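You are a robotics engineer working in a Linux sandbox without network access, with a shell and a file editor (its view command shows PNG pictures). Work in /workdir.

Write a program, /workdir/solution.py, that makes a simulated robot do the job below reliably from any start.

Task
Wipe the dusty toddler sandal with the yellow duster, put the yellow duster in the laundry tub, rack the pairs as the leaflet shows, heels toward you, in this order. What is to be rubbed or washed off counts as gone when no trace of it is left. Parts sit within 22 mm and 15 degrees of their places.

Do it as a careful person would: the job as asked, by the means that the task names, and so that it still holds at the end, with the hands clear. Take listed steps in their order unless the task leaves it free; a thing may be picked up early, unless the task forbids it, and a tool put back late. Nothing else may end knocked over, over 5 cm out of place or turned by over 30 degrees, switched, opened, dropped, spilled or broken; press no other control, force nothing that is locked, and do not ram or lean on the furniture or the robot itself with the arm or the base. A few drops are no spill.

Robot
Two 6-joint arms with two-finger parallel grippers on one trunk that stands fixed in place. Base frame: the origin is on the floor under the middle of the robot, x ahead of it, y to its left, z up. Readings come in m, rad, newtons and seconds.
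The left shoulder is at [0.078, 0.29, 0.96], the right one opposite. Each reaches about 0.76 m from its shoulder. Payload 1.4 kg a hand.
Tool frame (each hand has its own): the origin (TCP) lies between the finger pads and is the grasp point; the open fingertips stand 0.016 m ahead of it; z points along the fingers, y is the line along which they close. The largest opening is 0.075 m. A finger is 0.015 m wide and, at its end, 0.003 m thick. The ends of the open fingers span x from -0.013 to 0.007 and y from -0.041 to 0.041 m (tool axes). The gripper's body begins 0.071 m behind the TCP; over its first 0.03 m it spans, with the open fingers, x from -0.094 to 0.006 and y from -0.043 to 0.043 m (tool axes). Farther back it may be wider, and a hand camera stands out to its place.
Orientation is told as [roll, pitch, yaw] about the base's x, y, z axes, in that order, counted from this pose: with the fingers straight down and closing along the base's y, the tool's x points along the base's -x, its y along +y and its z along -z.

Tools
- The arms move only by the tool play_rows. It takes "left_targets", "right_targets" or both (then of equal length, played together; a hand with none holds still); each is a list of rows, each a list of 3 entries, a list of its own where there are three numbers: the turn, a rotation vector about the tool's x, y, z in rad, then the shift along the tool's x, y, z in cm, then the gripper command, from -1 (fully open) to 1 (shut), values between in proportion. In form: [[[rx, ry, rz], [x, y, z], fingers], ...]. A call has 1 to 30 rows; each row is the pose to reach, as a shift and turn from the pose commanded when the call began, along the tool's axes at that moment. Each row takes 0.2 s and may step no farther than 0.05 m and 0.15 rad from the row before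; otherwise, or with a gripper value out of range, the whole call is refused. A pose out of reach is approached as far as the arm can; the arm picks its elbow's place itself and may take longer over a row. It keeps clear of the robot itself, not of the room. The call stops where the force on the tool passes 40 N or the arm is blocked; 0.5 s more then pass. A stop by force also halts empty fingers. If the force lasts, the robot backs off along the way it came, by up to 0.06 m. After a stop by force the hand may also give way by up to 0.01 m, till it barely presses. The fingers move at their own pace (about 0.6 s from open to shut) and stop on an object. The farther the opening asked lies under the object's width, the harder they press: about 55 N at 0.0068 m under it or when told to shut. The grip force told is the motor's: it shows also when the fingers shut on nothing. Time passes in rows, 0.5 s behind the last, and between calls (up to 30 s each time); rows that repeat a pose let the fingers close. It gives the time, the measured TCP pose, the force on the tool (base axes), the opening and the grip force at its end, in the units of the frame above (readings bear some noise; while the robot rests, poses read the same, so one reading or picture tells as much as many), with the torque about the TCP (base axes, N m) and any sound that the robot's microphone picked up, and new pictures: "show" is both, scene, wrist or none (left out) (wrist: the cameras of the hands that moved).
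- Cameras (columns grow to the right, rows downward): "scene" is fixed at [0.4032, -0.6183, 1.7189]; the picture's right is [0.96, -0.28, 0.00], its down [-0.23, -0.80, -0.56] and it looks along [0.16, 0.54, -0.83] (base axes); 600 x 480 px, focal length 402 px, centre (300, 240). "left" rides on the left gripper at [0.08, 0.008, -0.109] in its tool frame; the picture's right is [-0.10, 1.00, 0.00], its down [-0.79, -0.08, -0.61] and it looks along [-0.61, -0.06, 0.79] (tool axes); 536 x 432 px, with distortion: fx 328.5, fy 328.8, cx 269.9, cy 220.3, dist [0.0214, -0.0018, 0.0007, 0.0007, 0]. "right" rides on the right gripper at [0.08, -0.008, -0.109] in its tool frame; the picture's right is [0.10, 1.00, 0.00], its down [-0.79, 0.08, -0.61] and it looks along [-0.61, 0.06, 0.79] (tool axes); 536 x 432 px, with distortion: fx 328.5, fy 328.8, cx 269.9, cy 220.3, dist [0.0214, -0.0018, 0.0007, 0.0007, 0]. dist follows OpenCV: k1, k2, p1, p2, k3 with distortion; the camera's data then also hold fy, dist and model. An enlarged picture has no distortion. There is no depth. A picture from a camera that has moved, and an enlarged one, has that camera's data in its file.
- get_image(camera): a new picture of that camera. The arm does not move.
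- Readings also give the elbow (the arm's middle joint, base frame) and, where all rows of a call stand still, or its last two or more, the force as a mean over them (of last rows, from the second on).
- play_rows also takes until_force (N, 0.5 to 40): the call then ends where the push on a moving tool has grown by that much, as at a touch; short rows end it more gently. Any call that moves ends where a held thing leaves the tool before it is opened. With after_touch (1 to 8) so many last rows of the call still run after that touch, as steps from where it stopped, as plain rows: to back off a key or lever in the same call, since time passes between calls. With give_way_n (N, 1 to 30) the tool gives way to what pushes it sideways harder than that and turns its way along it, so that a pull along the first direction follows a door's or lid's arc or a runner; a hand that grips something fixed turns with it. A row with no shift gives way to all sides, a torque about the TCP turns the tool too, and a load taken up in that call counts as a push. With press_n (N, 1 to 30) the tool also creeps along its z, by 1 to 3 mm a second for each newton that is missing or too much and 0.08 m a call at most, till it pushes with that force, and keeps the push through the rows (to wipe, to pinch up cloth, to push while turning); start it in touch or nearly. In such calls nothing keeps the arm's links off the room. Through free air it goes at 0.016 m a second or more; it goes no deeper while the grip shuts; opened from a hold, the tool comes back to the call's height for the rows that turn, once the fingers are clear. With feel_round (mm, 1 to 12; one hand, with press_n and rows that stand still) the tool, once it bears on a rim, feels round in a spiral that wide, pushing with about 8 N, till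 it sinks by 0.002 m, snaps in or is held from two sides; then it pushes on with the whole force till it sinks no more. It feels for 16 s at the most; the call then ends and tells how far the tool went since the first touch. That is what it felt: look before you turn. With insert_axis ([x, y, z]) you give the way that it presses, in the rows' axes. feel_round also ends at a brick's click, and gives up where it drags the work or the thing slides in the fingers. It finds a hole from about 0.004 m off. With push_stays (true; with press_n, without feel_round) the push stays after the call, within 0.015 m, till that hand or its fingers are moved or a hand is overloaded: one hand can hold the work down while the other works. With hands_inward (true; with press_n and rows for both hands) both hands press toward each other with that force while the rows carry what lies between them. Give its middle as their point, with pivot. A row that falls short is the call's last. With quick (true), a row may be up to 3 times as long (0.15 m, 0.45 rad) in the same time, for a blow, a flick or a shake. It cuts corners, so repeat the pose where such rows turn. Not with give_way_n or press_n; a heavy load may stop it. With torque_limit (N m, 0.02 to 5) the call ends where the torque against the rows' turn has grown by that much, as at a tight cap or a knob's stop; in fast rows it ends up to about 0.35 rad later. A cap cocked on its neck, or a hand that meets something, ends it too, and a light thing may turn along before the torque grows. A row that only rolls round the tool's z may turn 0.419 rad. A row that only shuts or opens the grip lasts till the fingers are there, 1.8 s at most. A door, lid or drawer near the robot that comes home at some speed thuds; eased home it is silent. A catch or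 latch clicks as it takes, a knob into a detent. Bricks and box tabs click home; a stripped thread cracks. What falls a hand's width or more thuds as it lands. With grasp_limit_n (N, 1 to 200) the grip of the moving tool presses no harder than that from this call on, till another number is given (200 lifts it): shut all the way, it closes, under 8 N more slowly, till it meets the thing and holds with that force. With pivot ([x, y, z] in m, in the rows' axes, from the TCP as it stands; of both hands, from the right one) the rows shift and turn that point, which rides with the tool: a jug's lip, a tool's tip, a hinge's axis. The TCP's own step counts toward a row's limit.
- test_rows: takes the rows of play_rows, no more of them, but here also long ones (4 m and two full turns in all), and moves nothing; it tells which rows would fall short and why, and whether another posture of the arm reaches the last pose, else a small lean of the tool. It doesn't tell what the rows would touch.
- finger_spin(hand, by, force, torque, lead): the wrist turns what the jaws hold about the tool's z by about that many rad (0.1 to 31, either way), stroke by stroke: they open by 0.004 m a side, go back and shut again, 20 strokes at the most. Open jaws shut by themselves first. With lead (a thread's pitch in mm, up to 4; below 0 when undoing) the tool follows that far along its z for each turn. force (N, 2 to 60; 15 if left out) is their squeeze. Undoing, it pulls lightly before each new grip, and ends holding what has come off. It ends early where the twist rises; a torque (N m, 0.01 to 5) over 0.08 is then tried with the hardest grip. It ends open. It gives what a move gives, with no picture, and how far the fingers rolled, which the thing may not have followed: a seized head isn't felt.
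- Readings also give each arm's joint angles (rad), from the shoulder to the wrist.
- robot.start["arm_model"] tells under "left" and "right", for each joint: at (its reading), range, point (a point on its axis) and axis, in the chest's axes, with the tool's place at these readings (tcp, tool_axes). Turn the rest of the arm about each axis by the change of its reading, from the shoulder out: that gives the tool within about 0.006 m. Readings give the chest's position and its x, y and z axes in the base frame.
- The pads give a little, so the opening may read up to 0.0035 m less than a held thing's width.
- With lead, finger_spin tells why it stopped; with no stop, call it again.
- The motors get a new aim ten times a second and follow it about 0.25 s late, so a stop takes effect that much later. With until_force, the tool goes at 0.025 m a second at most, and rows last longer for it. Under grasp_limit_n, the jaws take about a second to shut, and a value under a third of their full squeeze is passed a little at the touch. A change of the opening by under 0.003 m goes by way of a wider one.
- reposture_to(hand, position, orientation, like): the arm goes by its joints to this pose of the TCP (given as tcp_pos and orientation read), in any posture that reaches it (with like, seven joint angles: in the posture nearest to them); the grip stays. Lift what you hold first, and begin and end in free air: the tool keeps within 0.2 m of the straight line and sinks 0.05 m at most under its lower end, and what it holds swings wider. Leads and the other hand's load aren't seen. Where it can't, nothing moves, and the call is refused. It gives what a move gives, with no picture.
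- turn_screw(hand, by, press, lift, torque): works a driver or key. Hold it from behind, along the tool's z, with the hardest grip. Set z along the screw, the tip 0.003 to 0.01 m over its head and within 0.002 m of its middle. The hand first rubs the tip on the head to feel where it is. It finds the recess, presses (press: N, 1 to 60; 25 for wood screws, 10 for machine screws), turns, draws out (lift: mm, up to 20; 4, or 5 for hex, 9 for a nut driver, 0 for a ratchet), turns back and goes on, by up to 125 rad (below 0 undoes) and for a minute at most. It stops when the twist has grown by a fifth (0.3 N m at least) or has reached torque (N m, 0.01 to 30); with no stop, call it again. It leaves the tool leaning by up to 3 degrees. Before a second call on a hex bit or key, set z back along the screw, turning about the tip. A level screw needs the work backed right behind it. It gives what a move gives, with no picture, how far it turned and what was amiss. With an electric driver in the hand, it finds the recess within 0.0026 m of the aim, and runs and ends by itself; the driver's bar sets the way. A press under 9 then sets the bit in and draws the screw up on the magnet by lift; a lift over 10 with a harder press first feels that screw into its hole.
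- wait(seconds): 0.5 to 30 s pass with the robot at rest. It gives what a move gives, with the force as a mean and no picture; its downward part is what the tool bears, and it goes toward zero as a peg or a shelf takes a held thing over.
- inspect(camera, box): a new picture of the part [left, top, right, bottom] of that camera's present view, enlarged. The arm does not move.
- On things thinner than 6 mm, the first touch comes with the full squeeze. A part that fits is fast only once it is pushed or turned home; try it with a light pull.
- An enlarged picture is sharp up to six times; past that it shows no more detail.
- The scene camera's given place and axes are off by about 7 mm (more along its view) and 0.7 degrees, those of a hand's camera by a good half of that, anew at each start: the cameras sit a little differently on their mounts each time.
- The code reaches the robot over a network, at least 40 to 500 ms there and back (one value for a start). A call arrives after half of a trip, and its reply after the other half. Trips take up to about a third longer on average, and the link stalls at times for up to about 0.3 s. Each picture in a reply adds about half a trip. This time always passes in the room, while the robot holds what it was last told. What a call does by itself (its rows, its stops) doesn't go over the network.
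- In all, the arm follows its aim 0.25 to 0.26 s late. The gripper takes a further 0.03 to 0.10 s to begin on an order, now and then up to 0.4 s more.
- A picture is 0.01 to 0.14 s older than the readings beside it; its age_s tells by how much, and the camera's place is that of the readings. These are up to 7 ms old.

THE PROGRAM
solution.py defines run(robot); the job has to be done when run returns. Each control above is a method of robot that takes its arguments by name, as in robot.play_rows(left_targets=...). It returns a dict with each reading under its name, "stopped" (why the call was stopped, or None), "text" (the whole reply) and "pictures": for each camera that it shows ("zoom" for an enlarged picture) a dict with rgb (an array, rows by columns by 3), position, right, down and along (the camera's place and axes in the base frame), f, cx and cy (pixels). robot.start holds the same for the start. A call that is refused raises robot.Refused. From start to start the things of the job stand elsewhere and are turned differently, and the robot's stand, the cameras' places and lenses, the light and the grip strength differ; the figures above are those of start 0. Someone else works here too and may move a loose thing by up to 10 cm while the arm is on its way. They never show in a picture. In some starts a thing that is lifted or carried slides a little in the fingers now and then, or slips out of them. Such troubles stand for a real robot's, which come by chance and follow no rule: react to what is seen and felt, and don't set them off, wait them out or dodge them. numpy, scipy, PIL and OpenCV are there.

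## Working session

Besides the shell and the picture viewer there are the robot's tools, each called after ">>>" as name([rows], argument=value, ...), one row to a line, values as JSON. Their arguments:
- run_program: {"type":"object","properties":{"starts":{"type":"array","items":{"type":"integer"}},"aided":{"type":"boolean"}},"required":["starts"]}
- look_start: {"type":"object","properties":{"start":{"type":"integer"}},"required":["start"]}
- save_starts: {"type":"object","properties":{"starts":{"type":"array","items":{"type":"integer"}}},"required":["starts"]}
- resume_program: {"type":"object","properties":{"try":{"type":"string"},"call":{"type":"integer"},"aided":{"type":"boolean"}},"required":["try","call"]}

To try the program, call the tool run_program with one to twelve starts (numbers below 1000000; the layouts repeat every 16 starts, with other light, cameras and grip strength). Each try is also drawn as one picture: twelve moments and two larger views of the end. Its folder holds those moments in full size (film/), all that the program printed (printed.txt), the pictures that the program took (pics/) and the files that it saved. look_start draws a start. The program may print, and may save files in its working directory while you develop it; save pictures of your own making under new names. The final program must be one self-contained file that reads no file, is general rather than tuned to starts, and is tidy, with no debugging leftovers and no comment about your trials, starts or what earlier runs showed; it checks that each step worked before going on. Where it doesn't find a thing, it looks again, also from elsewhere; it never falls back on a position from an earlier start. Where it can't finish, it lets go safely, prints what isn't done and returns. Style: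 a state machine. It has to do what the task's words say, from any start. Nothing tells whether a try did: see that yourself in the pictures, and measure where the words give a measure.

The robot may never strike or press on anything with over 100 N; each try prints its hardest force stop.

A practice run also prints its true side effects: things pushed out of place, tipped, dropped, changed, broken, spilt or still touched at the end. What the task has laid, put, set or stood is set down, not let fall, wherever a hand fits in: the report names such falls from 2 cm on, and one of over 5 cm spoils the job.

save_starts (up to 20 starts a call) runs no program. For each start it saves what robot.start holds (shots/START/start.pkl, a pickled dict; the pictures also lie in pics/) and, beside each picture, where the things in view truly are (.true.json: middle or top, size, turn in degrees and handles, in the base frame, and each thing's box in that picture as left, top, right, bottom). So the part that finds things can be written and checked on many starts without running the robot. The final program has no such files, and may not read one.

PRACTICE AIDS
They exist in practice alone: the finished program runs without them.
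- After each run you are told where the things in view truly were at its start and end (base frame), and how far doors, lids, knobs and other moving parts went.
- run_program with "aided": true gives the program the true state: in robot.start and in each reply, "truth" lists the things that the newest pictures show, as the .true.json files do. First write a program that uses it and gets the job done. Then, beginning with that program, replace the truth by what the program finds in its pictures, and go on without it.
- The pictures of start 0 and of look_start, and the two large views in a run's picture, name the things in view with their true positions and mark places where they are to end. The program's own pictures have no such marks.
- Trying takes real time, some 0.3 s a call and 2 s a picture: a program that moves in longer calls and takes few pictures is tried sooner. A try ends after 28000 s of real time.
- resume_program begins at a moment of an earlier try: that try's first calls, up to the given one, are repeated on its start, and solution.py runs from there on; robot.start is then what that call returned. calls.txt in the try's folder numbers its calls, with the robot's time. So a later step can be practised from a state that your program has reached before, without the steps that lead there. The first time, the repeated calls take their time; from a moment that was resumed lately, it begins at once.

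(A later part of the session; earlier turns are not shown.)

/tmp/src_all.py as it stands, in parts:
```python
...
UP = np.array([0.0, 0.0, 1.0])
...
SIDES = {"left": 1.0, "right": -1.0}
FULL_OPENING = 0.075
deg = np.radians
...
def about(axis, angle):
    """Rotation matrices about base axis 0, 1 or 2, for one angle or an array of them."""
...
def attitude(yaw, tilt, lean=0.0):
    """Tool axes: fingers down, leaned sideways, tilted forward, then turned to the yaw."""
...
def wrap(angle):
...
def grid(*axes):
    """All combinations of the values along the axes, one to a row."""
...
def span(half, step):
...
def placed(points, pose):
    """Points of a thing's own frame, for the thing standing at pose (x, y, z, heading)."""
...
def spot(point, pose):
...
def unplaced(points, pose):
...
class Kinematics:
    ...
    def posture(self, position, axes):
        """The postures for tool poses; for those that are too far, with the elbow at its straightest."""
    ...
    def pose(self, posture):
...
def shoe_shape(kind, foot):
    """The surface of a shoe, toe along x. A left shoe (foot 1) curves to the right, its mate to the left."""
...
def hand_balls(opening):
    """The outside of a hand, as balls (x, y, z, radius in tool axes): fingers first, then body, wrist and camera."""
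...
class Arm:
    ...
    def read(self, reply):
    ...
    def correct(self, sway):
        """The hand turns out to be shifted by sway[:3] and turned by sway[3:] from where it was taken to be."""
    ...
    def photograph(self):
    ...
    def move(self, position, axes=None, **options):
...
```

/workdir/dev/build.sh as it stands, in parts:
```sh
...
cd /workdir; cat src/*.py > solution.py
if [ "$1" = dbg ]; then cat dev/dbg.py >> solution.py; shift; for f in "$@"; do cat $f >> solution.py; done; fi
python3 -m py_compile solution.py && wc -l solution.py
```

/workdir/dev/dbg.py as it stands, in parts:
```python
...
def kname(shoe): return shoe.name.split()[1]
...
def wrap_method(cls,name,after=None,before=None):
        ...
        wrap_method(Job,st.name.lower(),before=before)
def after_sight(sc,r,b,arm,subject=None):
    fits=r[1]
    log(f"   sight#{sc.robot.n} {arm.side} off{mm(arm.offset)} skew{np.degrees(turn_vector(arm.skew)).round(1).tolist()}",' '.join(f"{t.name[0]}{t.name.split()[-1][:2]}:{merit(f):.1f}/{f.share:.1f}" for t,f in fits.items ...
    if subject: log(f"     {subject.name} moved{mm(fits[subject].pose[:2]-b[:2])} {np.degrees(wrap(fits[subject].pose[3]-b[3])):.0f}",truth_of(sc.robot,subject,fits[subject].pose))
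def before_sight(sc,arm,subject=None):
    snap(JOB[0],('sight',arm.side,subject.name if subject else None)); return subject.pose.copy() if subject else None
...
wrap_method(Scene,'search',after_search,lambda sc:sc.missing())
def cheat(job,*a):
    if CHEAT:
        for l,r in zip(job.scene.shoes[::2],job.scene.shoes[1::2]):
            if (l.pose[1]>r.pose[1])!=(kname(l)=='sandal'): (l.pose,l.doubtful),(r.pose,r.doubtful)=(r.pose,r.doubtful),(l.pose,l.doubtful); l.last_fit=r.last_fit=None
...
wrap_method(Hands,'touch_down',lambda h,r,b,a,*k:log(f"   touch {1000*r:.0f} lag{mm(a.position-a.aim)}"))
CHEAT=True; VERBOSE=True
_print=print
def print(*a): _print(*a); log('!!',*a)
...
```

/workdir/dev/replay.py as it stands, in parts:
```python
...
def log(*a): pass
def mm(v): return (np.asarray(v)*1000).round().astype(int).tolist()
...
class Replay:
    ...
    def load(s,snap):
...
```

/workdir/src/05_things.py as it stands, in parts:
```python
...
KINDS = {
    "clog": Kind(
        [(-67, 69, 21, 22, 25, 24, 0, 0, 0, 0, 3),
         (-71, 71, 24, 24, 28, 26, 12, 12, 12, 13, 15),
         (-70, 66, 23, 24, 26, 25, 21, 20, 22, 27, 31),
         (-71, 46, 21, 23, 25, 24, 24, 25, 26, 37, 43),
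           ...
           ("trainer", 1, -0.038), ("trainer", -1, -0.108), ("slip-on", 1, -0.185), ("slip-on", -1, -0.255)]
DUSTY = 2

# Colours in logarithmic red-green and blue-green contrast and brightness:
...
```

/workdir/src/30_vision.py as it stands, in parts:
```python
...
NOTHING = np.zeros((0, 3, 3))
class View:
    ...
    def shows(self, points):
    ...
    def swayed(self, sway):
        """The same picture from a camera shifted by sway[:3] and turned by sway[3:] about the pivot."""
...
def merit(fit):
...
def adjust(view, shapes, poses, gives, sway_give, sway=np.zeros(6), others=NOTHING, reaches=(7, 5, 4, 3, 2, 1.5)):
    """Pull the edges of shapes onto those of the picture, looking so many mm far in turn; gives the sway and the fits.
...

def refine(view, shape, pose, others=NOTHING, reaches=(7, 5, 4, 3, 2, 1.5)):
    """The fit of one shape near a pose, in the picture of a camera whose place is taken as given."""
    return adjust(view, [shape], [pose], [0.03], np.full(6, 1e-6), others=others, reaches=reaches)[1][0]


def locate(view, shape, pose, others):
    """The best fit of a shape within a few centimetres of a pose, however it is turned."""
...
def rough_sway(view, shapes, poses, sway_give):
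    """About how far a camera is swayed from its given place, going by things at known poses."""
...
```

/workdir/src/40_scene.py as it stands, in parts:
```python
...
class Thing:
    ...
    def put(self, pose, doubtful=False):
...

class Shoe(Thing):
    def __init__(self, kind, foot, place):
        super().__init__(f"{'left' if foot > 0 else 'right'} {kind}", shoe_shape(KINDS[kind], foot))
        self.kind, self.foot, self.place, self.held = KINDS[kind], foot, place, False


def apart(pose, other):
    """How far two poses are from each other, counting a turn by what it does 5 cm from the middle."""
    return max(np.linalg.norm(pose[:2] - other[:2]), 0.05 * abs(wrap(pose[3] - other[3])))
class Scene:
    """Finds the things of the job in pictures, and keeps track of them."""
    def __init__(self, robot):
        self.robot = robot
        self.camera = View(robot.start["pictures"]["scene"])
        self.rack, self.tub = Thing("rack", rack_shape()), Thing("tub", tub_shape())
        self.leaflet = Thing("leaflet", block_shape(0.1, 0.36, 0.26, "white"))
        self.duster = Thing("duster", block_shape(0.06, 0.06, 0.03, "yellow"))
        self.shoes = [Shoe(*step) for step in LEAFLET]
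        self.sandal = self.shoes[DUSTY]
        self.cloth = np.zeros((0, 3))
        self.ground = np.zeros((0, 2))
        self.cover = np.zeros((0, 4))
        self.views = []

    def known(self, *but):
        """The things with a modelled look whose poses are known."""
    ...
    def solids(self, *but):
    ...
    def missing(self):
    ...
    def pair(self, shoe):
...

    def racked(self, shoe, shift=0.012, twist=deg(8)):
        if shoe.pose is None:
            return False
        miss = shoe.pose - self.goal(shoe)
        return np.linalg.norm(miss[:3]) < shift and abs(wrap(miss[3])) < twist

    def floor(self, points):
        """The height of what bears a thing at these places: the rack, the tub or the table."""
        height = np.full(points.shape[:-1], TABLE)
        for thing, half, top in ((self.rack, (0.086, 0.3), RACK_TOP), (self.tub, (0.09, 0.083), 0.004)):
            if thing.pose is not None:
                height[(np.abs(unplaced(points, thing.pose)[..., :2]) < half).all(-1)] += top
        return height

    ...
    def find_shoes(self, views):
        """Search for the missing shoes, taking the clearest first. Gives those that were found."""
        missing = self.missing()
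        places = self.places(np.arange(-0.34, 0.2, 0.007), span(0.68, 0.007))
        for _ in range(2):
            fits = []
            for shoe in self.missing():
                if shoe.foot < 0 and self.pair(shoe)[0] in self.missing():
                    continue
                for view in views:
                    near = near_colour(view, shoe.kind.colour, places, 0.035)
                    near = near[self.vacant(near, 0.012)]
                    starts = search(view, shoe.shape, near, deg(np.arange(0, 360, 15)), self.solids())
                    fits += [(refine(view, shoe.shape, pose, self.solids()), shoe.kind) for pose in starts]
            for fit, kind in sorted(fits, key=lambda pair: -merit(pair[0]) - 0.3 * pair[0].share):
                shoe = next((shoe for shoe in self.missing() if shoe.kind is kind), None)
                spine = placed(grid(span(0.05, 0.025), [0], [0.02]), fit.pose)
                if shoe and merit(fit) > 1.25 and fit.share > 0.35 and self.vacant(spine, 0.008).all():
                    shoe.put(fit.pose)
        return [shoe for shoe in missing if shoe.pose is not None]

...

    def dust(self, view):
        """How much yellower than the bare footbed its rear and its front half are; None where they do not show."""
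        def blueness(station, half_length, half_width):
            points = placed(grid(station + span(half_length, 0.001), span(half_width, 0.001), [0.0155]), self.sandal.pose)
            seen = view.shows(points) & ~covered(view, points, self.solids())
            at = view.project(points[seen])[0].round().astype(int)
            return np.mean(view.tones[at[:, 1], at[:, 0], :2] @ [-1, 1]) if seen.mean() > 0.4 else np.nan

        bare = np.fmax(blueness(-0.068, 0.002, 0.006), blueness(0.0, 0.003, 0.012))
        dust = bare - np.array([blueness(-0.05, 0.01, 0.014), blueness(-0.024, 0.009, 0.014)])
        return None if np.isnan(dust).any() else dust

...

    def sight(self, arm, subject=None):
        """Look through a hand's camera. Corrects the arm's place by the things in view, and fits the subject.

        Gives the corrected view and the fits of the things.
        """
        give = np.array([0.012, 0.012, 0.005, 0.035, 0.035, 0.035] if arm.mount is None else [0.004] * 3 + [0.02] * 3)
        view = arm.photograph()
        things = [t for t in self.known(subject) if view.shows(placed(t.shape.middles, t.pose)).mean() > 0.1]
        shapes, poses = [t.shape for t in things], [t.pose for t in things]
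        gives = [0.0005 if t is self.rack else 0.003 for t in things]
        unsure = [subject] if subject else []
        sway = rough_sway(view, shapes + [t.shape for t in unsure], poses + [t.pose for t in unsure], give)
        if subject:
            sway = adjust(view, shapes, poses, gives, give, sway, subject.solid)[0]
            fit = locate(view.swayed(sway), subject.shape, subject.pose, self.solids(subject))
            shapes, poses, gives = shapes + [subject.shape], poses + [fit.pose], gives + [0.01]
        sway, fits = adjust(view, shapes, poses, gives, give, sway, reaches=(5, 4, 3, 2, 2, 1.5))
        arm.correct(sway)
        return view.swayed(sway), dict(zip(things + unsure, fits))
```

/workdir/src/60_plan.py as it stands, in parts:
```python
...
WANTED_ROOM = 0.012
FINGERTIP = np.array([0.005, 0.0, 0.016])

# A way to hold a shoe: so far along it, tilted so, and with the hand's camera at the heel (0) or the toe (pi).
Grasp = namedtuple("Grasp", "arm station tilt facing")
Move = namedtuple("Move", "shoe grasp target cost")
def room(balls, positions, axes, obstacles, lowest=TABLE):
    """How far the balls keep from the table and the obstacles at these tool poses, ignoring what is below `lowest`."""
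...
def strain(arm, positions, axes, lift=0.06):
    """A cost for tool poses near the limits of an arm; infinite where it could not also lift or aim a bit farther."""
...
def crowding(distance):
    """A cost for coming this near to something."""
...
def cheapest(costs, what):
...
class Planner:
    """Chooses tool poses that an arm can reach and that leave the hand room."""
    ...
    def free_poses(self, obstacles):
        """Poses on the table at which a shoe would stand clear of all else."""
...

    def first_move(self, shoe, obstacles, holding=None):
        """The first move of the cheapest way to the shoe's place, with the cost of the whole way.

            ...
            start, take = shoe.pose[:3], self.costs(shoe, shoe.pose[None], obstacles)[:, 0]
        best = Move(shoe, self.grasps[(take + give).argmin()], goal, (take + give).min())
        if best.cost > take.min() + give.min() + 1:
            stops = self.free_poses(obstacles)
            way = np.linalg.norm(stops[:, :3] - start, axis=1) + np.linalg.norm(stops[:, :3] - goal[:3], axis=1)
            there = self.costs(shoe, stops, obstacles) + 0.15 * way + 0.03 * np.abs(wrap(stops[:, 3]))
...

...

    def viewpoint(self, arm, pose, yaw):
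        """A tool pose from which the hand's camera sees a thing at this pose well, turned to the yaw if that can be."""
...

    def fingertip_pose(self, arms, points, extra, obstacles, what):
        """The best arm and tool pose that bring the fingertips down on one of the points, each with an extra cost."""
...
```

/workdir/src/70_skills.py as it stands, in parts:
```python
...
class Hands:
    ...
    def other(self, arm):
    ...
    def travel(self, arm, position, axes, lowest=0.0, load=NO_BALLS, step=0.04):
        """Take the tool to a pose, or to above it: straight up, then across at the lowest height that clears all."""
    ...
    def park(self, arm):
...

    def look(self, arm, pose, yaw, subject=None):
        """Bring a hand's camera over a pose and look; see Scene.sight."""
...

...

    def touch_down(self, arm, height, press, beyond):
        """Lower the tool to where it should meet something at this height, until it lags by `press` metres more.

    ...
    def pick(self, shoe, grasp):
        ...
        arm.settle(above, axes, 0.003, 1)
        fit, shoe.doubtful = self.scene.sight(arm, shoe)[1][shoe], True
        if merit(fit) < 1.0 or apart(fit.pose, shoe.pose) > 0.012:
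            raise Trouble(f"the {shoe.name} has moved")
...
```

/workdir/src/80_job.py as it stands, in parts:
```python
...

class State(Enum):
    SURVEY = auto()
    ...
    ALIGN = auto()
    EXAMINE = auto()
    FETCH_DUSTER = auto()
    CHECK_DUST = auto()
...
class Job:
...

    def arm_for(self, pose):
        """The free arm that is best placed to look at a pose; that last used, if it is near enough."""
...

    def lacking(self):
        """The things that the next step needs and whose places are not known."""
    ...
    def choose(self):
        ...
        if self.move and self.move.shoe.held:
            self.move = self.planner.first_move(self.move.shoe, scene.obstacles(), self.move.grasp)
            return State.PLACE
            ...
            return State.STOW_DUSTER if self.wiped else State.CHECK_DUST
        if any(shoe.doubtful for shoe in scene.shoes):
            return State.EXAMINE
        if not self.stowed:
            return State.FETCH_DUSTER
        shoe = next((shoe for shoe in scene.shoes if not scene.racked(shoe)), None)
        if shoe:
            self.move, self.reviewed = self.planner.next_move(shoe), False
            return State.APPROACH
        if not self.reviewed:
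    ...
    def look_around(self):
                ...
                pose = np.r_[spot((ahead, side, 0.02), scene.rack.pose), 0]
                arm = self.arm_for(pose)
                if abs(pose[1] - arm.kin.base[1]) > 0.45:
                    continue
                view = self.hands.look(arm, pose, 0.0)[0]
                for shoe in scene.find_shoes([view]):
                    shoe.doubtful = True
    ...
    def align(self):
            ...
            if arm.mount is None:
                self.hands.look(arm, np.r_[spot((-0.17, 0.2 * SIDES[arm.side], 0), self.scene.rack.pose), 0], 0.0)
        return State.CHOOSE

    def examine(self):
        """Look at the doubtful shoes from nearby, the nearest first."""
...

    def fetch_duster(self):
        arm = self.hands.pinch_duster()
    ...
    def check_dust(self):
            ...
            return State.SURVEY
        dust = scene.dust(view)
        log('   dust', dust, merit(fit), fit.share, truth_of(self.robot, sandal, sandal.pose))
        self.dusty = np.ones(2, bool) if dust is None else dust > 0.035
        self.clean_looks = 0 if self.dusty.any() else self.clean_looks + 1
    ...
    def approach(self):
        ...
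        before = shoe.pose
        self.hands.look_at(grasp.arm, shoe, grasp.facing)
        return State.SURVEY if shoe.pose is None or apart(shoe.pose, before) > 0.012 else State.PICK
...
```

```bash
cd /workdir && cp -r src /tmp/src_v020 && python3 - <<'E'
import re
def sub(f,a,b,n=1):
    s=open('src/'+f).read(); assert s.count(a)>=1,(f,a); assert n!=1 or s.count(a)==1,(f,a,s.count(a)); open('src/'+f,'w').write(s.replace(a,b))
def between(f,a,b,new):
    s=open('src/'+f).read(); i=s.index(a); j=s.index(b,i+1) if b else len(s); open('src/'+f,'w').write(s[:i]+new+s[j:])
between('60_plan.py','    def viewpoint(','    def fingertip_pose','''    def set_down(self, shoe, grasp):
        """The move that takes a held shoe to the nearest free pose."""
        obstacles = self.scene.obstacles()
        stops = self.free_poses(obstacles)
        costs = self.costs(shoe, stops, obstacles)[self.grasps.index(grasp)] + 0.1 * np.abs(wrap(stops[:, 3]))
        costs += 3 * np.linalg.norm(stops[:, :3] - grasp.arm.position, axis=1)
        return Move(shoe, grasp, stops[cheapest(costs, f"set the {shoe.name} down")], costs.min())

    def viewpoint(self, arms, pose, slope, keen):
        """The best arm and tool pose to look at a thing with: along its heading, and down at the slope.

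        A slope past the vertical looks against the heading. `keen` is the cost of each radian that the look is off.
        """
        yaw, slopes, twist = grid(deg(np.arange(-180, 180, 20)), deg(np.arange(25, 91, 5)), deg(span(120, 30))).T
        gaze = about(2, pose[3] + yaw) @ about(1, slopes) @ about(0, twist)
        axes, options = gaze @ attitude(0.0, deg(66)), []
        along, across, up = (gaze[..., 0] @ about(2, pose[3])).T
        off = np.abs(np.arctan2(-up, along) - slope) + 2 * np.abs(across)
        for arm in arms:
            to_tool = -axes @ (CAMERA * [1, SIDES[arm.side], 1])
            positions = pose[:3] + 0.02 * UP - gaze[..., 0] * ((0.095 - to_tool[:, 2]) / -up)[:, None] + to_tool
            costs = strain(arm, positions, axes, 0.01) + keen * off + 0.4 * np.abs(twist) + 0.4 * arm.parked
            able = np.isfinite(costs)
            costs[able] += crowding(room(hand_balls(FULL_OPENING), positions[able], axes[able], self.scene.obstacles()) - 0.01)
            options.append((costs.min(), arm, positions[costs.argmin()], axes[costs.argmin()]))
        return options[cheapest([option[0] for option in options], "get a hand's camera there")][1:]

''')
sub('60_plan.py','FINGERTIP = np.array([0.005, 0.0, 0.016])\n','FINGERTIP = np.array([0.005, 0.0, 0.016])\nCAMERA = np.array([0.08, 0.008, -0.109])\n')
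between('60_plan.py','    def first_move(','        best = Move(shoe, self.grasps[(take','''    def first_move(self, shoe, obstacles):
        """The first move of the cheapest way to the shoe's place, with the cost of the whole way.

        On the way the shoe may be set down and taken anew, by another grasp or the other hand, up to three times.
        """
        goal = self.scene.goal(shoe)
        take, give = self.costs(shoe, np.array([shoe.pose, goal]), obstacles).T
''')
sub('60_plan.py','stops[:, :3] - start,','stops[:, :3] - shoe.pose[:3],')
between('70_skills.py','    def look(','    def touch_down','''    def look(self, arms, pose, subject=None, slope=deg(65), keen=0.5):
        """Bring a hand's camera over a pose and look; see Planner.viewpoint and Scene.sight."""
        arm, position, axes = self.planner.viewpoint(arms, pose, slope, keen)
        self.park(self.other(arm))
        arm.opening = FULL_OPENING
        self.travel(arm, position, axes)
        return self.scene.sight(arm, subject)

    def look_at(self, arms, shoe, **how):
        """Bring a shoe's pose up to date by a close look. Gives the view."""
        view, fits = self.look(arms, shoe.pose, shoe, **how)
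        shoe.put(fits[shoe].pose if merit(fits[shoe]) > 1.3 else None)
        return view

''')
sub('70_skills.py','self.scene.sight(arm, shoe)[1][shoe], True\n        if merit(fit) < 1.0','self.scene.sight(arm, shoe, just_seen=True)[1][shoe], True\n        if merit(fit) < 1.1')
between('40_scene.py','    def sight(',None,'''    def leftness(self, view, shoe):
        """How much better a shoe's edges fit a left shoe's shape than a right one's."""
        left, right = (refine(view, mate.shape, shoe.pose, self.solids(shoe), (3, 2, 2, 1.5, 1.5, 1)) for mate in self.pair(shoe))
        return left.edges - right.edges

    def sight(self, arm, subject=None, just_seen=False):
        """Look through a hand's camera. Corrects the arm's place by the things in view, and fits the subject.

        A subject that has just been seen better stays where it is, unless the picture clearly says otherwise.
        Gives the corrected view and the fits of the things.
        """
        give = np.array([0.012, 0.012, 0.005, 0.035, 0.035, 0.035] if arm.mount is None else [0.004] * 3 + [0.02] * 3)
        view = arm.photograph()
        things = [t for t in self.known(subject) if view.shows(placed(t.shape.middles, t.pose)).mean() > 0.1]
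        shapes, poses = [t.shape for t in things], [t.pose for t in things]
        gives = [0.0005 if t is self.rack else 0.003 for t in things]
        unsure = [subject] if subject else []
        sway = rough_sway(view, shapes + [t.shape for t in unsure], poses + [t.pose for t in unsure], give)
        if subject:
            sway = adjust(view, shapes, poses, gives, give, sway, subject.solid)[0]
            camera, others = view.swayed(sway), self.solids(subject)
            fit, loose = locate(camera, subject.shape, subject.pose, others), 0.01
            if just_seen:
                kept = refine(camera, subject.shape, subject.pose, others, give=0.001)
                if merit(fit) < merit(kept) + min(0.45, 40 * apart(fit.pose, subject.pose)):
                    fit, loose = kept, 0.001
            shapes, poses, gives = shapes + [subject.shape], poses + [fit.pose], gives + [loose]
        sway, fits = adjust(view, shapes, poses, gives, give, sway, reaches=(5, 4, 3, 2, 2, 1.5))
        arm.correct(sway)
        return view.swayed(sway), dict(zip(things + unsure, fits))


''')
sub('30_vision.py','def refine(view, shape, pose, others=NOTHING, reaches=(7, 5, 4, 3, 2, 1.5)):','def refine(view, shape, pose, others=NOTHING, reaches=(7, 5, 4, 3, 2, 1.5), give=0.03):')
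sub('30_vision.py','[pose], [0.03], np.full','[pose], [give], np.full')
sub('40_scene.py','''    def dust(self, view):
        """How much yellower than the bare footbed its rear and its front half are; None where they do not show."""''','''    def dust(self, view, sandal):
        """How much yellower than the bare footbed its rear and its front half are; nan where they do not show."""''')
sub('40_scene.py','[0.0155]), self.sandal.pose)','[0.0155]), sandal.pose)')
sub('40_scene.py','''        dust = bare - np.array([blueness(-0.05, 0.01, 0.014), blueness(-0.024, 0.009, 0.014)])
        return None if np.isnan(dust).any() else dust''','''        return bare - np.array([blueness(-0.05, 0.01, 0.014), blueness(-0.024, 0.009, 0.014)])''')
sub('40_scene.py','''class Shoe(Thing):
    def __init__(self, kind, foot, place):
        super().__init__(f"{'left' if foot > 0 else 'right'} {kind}", shoe_shape(KINDS[kind], foot))
        self.kind, self.foot, self.place, self.held = KINDS[kind], foot, place, False
''','''class Shoe(Thing):
    """Until it is `told` from its mate, a shoe's pose may be that of the mate."""

    def __init__(self, kind, foot, place):
        super().__init__(f"{'left' if foot > 0 else 'right'} {kind}", shoe_shape(KINDS[kind], foot))
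        self.kind, self.foot, self.place = KINDS[kind], foot, place
        self.held, self.told, self.reseated = False, False, 0
''')
sub('40_scene.py','        self.sandal = self.shoes[DUSTY]\n','        self.sandal = None\n')
sub('05_things.py','DUSTY = 2\n','')
sub('40_scene.py','''        missing = self.missing()
        places =''','''        missing = self.missing()
        for shoe in missing:
            shoe.told &= not all(mate in missing for mate in self.pair(shoe))
        places =''')
between('40_scene.py','    def racked(','    def floor','''    def near_goal(self, shoe, shift=0.018, twist=deg(12)):
        if shoe.pose is None:
            return False
        miss = shoe.pose - self.goal(shoe)
        return np.linalg.norm(miss[:3]) < shift and abs(wrap(miss[3])) < twist

    def racked(self, shoe):
        """Whether a shoe stands well at its place, or well enough once it has been set right twice."""
        return self.near_goal(shoe) if shoe.reseated >= 2 else self.near_goal(shoe, 0.012, deg(7))

''')
between('80_job.py','    def arm_for(','    def lacking','')
sub('80_job.py','''    EXAMINE = auto()
''','''    TELL_FEET = auto()
    EXAMINE = auto()
''')
sub('80_job.py','self.planner.first_move(self.move.shoe, scene.obstacles(), self.move.grasp)','self.planner.set_down(self.move.shoe, self.move.grasp)')
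sub('80_job.py','''        if any(shoe.doubtful for shoe in scene.shoes):
            return State.EXAMINE
''','''        if not all(shoe.told for shoe in scene.shoes):
            return State.TELL_FEET
        if any(shoe.doubtful for shoe in scene.shoes):
            return State.EXAMINE
''')
sub('80_job.py','''        if shoe:
            self.move, self.reviewed''','''        if shoe:
            shoe.reseated += scene.near_goal(shoe)
            self.move, self.reviewed''')
sub('80_job.py','''                arm = self.arm_for(pose)
                if abs(pose[1] - arm.kin.base[1]) > 0.45:
                    continue
                view = self.hands.look(arm, pose, 0.0)[0]
''','''                arms = [arm for arm in self.free_arms if abs(pose[1] - arm.kin.base[1]) < 0.45]
                if not arms:
                    continue
                view = self.hands.look(arms, pose)[0]
''')
sub('80_job.py','self.hands.look(arm, np.r_[spot((-0.17, 0.2 * SIDES[arm.side], 0), self.scene.rack.pose), 0], 0.0)','self.hands.look([arm], np.r_[spot((-0.17, 0.2 * SIDES[arm.side], 0), self.scene.rack.pose), 0])')
between('80_job.py','    def examine(','    def fetch_duster','''    def nearest(self, shoes):
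        active = min(self.free_arms, key=lambda arm: arm.parked)
        return min(shoes, key=lambda shoe: np.linalg.norm(shoe.pose[:3] - active.position))

    def tell_feet(self):
        """Tell left shoes from right ones by how they curve, seen from above, and the dusty sandal from its mate."""
        scene = self.scene
        leftness, dust = dict.fromkeys(scene.shoes, 0.0), {}
        for slope, clear in FEET_LOOKS:
            untold = [shoe for shoe in scene.shoes if not shoe.told]
            for shoe in sorted(untold, key=lambda shoe: -shoe.pose[1]):
                view = self.hands.look_at(self.free_arms, shoe, slope=deg(slope), keen=4)
                if shoe.pose is None:
                    return State.SURVEY
                leftness[shoe] += scene.leftness(view, shoe)
                if shoe.kind is KINDS["sandal"]:
                    dust[shoe] = np.nansum(scene.dust(view, shoe))
            for left, right in zip(untold[::2], untold[1::2]):
                lead = leftness[left] - leftness[right]
                if abs(lead) >= clear:
                    left.told = right.told = True
                    if left in dust:
                        scene.sandal = left if (dust[left] > dust[right]) == (lead > 0) else right
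                    if lead < 0:
                        left.pose, right.pose = right.pose, left.pose
        return State.SURVEY

    def examine(self):
        """Look at the doubtful shoes from nearby, the nearest first."""
        while doubtful := [shoe for shoe in self.scene.shoes if shoe.doubtful]:
            self.hands.look_at(self.free_arms, self.nearest(doubtful))
        return State.SURVEY

''')
sub('80_job.py','class State(Enum):','FEET_LOOKS = ((105, 0.08), (80, 0.08), (120, 0.0))\n\n\nclass State(Enum):')
sub('80_job.py','dust = scene.dust(view)','dust = scene.dust(view, sandal)')
sub('80_job.py','np.ones(2, bool) if dust is None else dust > 0.035','~(dust < 0.035)')
sub('80_job.py','self.hands.look_at(grasp.arm, shoe, grasp.facing)','self.hands.look_at([grasp.arm], shoe, slope=deg(115 if grasp.facing else 65))')
# debug side
s=open('dev/dbg.py').read()
s=s.replace("def after_sight(sc,r,b,arm,subject=None):","def after_sight(sc,r,b,arm,subject=None,**k):").replace("def before_sight(sc,arm,subject=None):","def before_sight(sc,arm,subject=None,**k):")
s=s.replace("CHEAT=True;","CHEAT=False;")
s=s.replace("def cheat(job,*a):","""def after_left(sc,r,b,view,shoe):
    e=unplaced(view.eye,shoe.pose); log(f"     leftness {shoe.name} y{shoe.pose[1]:.2f} {100*r:.1f} side{e[1]*1000:.0f} el{np.degrees(np.arctan2(e[2],-e[0])):.0f}",sc.dust(view,shoe) if 'sandal' in shoe.name else '')
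wrap_method(Scene,'leftness',after_left)
wrap_method(Job,'tell_feet',lambda j,r,b:log('   TOLD',[(l.pose[1]>r.pose[1])==(kname(l)=='sandal') for l,r in zip(j.scene.shoes[::2],j.scene.shoes[1::2]) if l.pose is not None and r.pose is not None],j.scene.sandal and j.scene.sandal.name))
def cheat(job,*a):""")
open('dev/dbg.py','w').write(s)
E
cat > dev/x_feet.py <<'E'
FEET_LOOKS = ((105, 9), (80, 9), (120, 0.0))
def setup(job):
    job.fetch_duster=lambda: State.DONE
E
dev/build.sh dbg dev/x_feet.py
cat > /tmp/t.py <<'E'
exec(open('/workdir/dev/replay.py').read())
import time
for run in ('runs/020_start12','runs/020_start10'):
  R=Replay(run); R.load([s for s in R.snaps if s['tag']=='APPROACH'][0]); P=R.job.planner
  for sh in R.scene.shoes:
    o=[]
    for sl,keen in((105,4),(80,4),(120,4),(65,.5),(115,.5)):
        t=time.time(); arm,p,ax=P.viewpoint(R.job.arms,sh.pose,deg(sl),keen); t=time.time()-t
        e=unplaced(p+ax@(CAMERA*[1,SIDES[arm.side],1]),sh.pose); q=np.degrees(arm.kin.posture(p,ax))
        o.append(f"{arm.side[0]} el{np.degrees(np.arctan2(e[2]-.02,-e[0])):.0f} s{e[1]*1000:.0f} sw{q[4]:.0f} ro{q[5]:.0f}")
    print(sh.name,mm(sh.pose[:2]),round(np.degrees(sh.pose[3])),' | '.join(o),round(t,2))
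  for sh in R.scene.shoes:
        g=R.scene.goal(sh); arm,p,ax=P.viewpoint(R.job.arms,g,deg(65),.5)
        e=unplaced(p+ax@(CAMERA*[1,SIDES[arm.side],1]),g); q=np.degrees(arm.kin.posture(p,ax))
        print(f"goal {arm.side[0]} el{np.degrees(np.arctan2(e[2]-.02,-e[0])):.0f} s{e[1]*1000:.0f} sw{q[4]:.0f} ro{q[5]:.0f}",end=' | ')
  print()
E
OMP_NUM_THREADS=1 python3 /tmp/t.py
```

```text
1717 solution.py
left clog [519, 226] -2 l el105 s0 sw18 ro-100 | l el80 s-0 sw-20 ro51 | l el110 s-0 sw-19 ro114 | l el65 s-0 sw0 ro8 | l el90 s0 sw24 ro-97 0.02
right clog [574, 529] 57 l el90 s0 sw23 ro-105 | l el80 s0 sw-19 ro112 | l el90 s0 sw23 ro-105 | l el45 s0 sw13 ro36 | l el90 s0 sw23 ro-105 0.01
left sandal [520, 128] -9 l el100 s0 sw20 ro-95 | l el80 s-0 sw-25 ro84 | l el100 s0 sw20 ro-95 | l el60 s0 sw1 ro12 | l el90 s0 sw24 ro-93 0.02
right sandal [509, -111] 165 l el105 s0 sw-19 ro107 | r el80 s-0 sw-16 ro101 | l el120 s0 sw-14 ro76 | r el90 s0 sw-24 ro86 | l el145 s0 sw17 ro31 0.02
left trainer [526, -214] 8 r el105 s0 sw-19 ro105 | r el80 s-0 sw-26 ro68 | r el105 s0 sw-19 ro105 | r el60 s0 sw-0 ro-3 | r el90 s0 sw-24 ro80 0.02
right trainer [521, 304] 5 l el105 s0 sw19 ro-103 | l el80 s0 sw-20 ro48 | l el110 s0 sw-19 ro111 | l el65 s0 sw0 ro5 | l el90 s0 sw24 ro-100 0.02
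left slip-on [509, -371] 176 r el105 s0 sw-21 ro46 | r el80 s-0 sw20 ro-101 | r el120 s0 sw0 ro4 | r el90 s0 sw-24 ro87 | r el115 s0 sw0 ro4 0.02
right slip-on [518, 11] 9 l el104 s20 sw8 ro-112 | l el80 s-0 sw-19 ro88 | l el104 s20 sw8 ro-112 | l el45 s-0 sw15 ro45 | l el90 s0 sw23 ro-106 0.02
goal l el35 s-0 sw-0 ro-1 | goal l el35 s0 sw4 ro6 | goal l el30 s0 sw9 ro13 | goal l el30 s-0 sw14 ro19 | goal l el25 s-0 sw21 ro26 | goal l el25 s-0 sw12 ro52 | goal r el30 s0 sw-12 ro-17 | goal r el30 s0 sw-8 ro-11 | 
left clog [497, 188] -5 l el105 s0 sw18 ro-97 | l el80 s-0 sw-20 ro53 | l el105 s0 sw18 ro-97 | l el65 s0 sw0 ro10 | l el90 s0 sw24 ro-93 0.03
right clog [497, 487] 161 l el105 s0 sw13 ro-60 | l el80 s0 sw-16 ro95 | l el120 s-0 sw-4 ro-41 | l el90 s0 sw-24 ro80 | l el115 s0 sw-1 ro-40 0.02
left sandal [467, 76] 5 l el105 s0 sw13 ro-107 | l el80 s-0 sw-20 ro78 | l el110 s-0 sw9 ro-109 | l el65 s-0 sw1 ro33 | l el90 s0 sw24 ro-89 0.03
right sandal [466, -141] 1 r el105 s0 sw-16 ro87 | r el80 s0 sw14 ro-39 | r el105 s0 sw-16 ro87 | l el25 s0 sw37 ro61 | r el90 s0 sw23 ro-104 0.03
left trainer [464, -232] -2 r el105 s-0 sw-17 ro94 | r el80 s-0 sw12 ro-30 | r el115 s0 sw19 ro-117 | r el65 s-0 sw-0 ro-12 | r el90 s0 sw24 ro-92 0.03
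right trainer [472, 284] 1 l el105 s0 sw19 ro-102 | l el80 s0 sw-20 ro45 | l el115 s0 sw-18 ro110 | l el65 s0 sw0 ro4 | l el90 s0 sw24 ro-98 0.04
left slip-on [526, -384] 179 r el105 s0 sw-21 ro52 | r el80 s0 sw20 ro-97 | r el120 s0 sw1 ro8 | r el90 s0 sw-24 ro93 | r el120 s0 sw1 ro8 0.02
right slip-on [488, -9] 170 l el105 s0 sw-20 ro72 | l el80 s-0 sw16 ro-115 | l el120 s0 sw-8 ro47 | l el90 s-0 sw24 ro-101 | l el130 s0 sw8 ro28 0.03
goal l el40 s-0 sw1 ro2 | goal l el40 s-0 sw5 ro10 | goal l el35 s-0 sw10 ro17 | goal l el30 s0 sw17 ro24 | goal l el25 s-0 sw24 ro32 | goal l el30 s-0 sw12 ro56 | goal r el40 s-0 sw-7 ro-15 | goal r el40 s-0 sw-4 ro-8 | 
```

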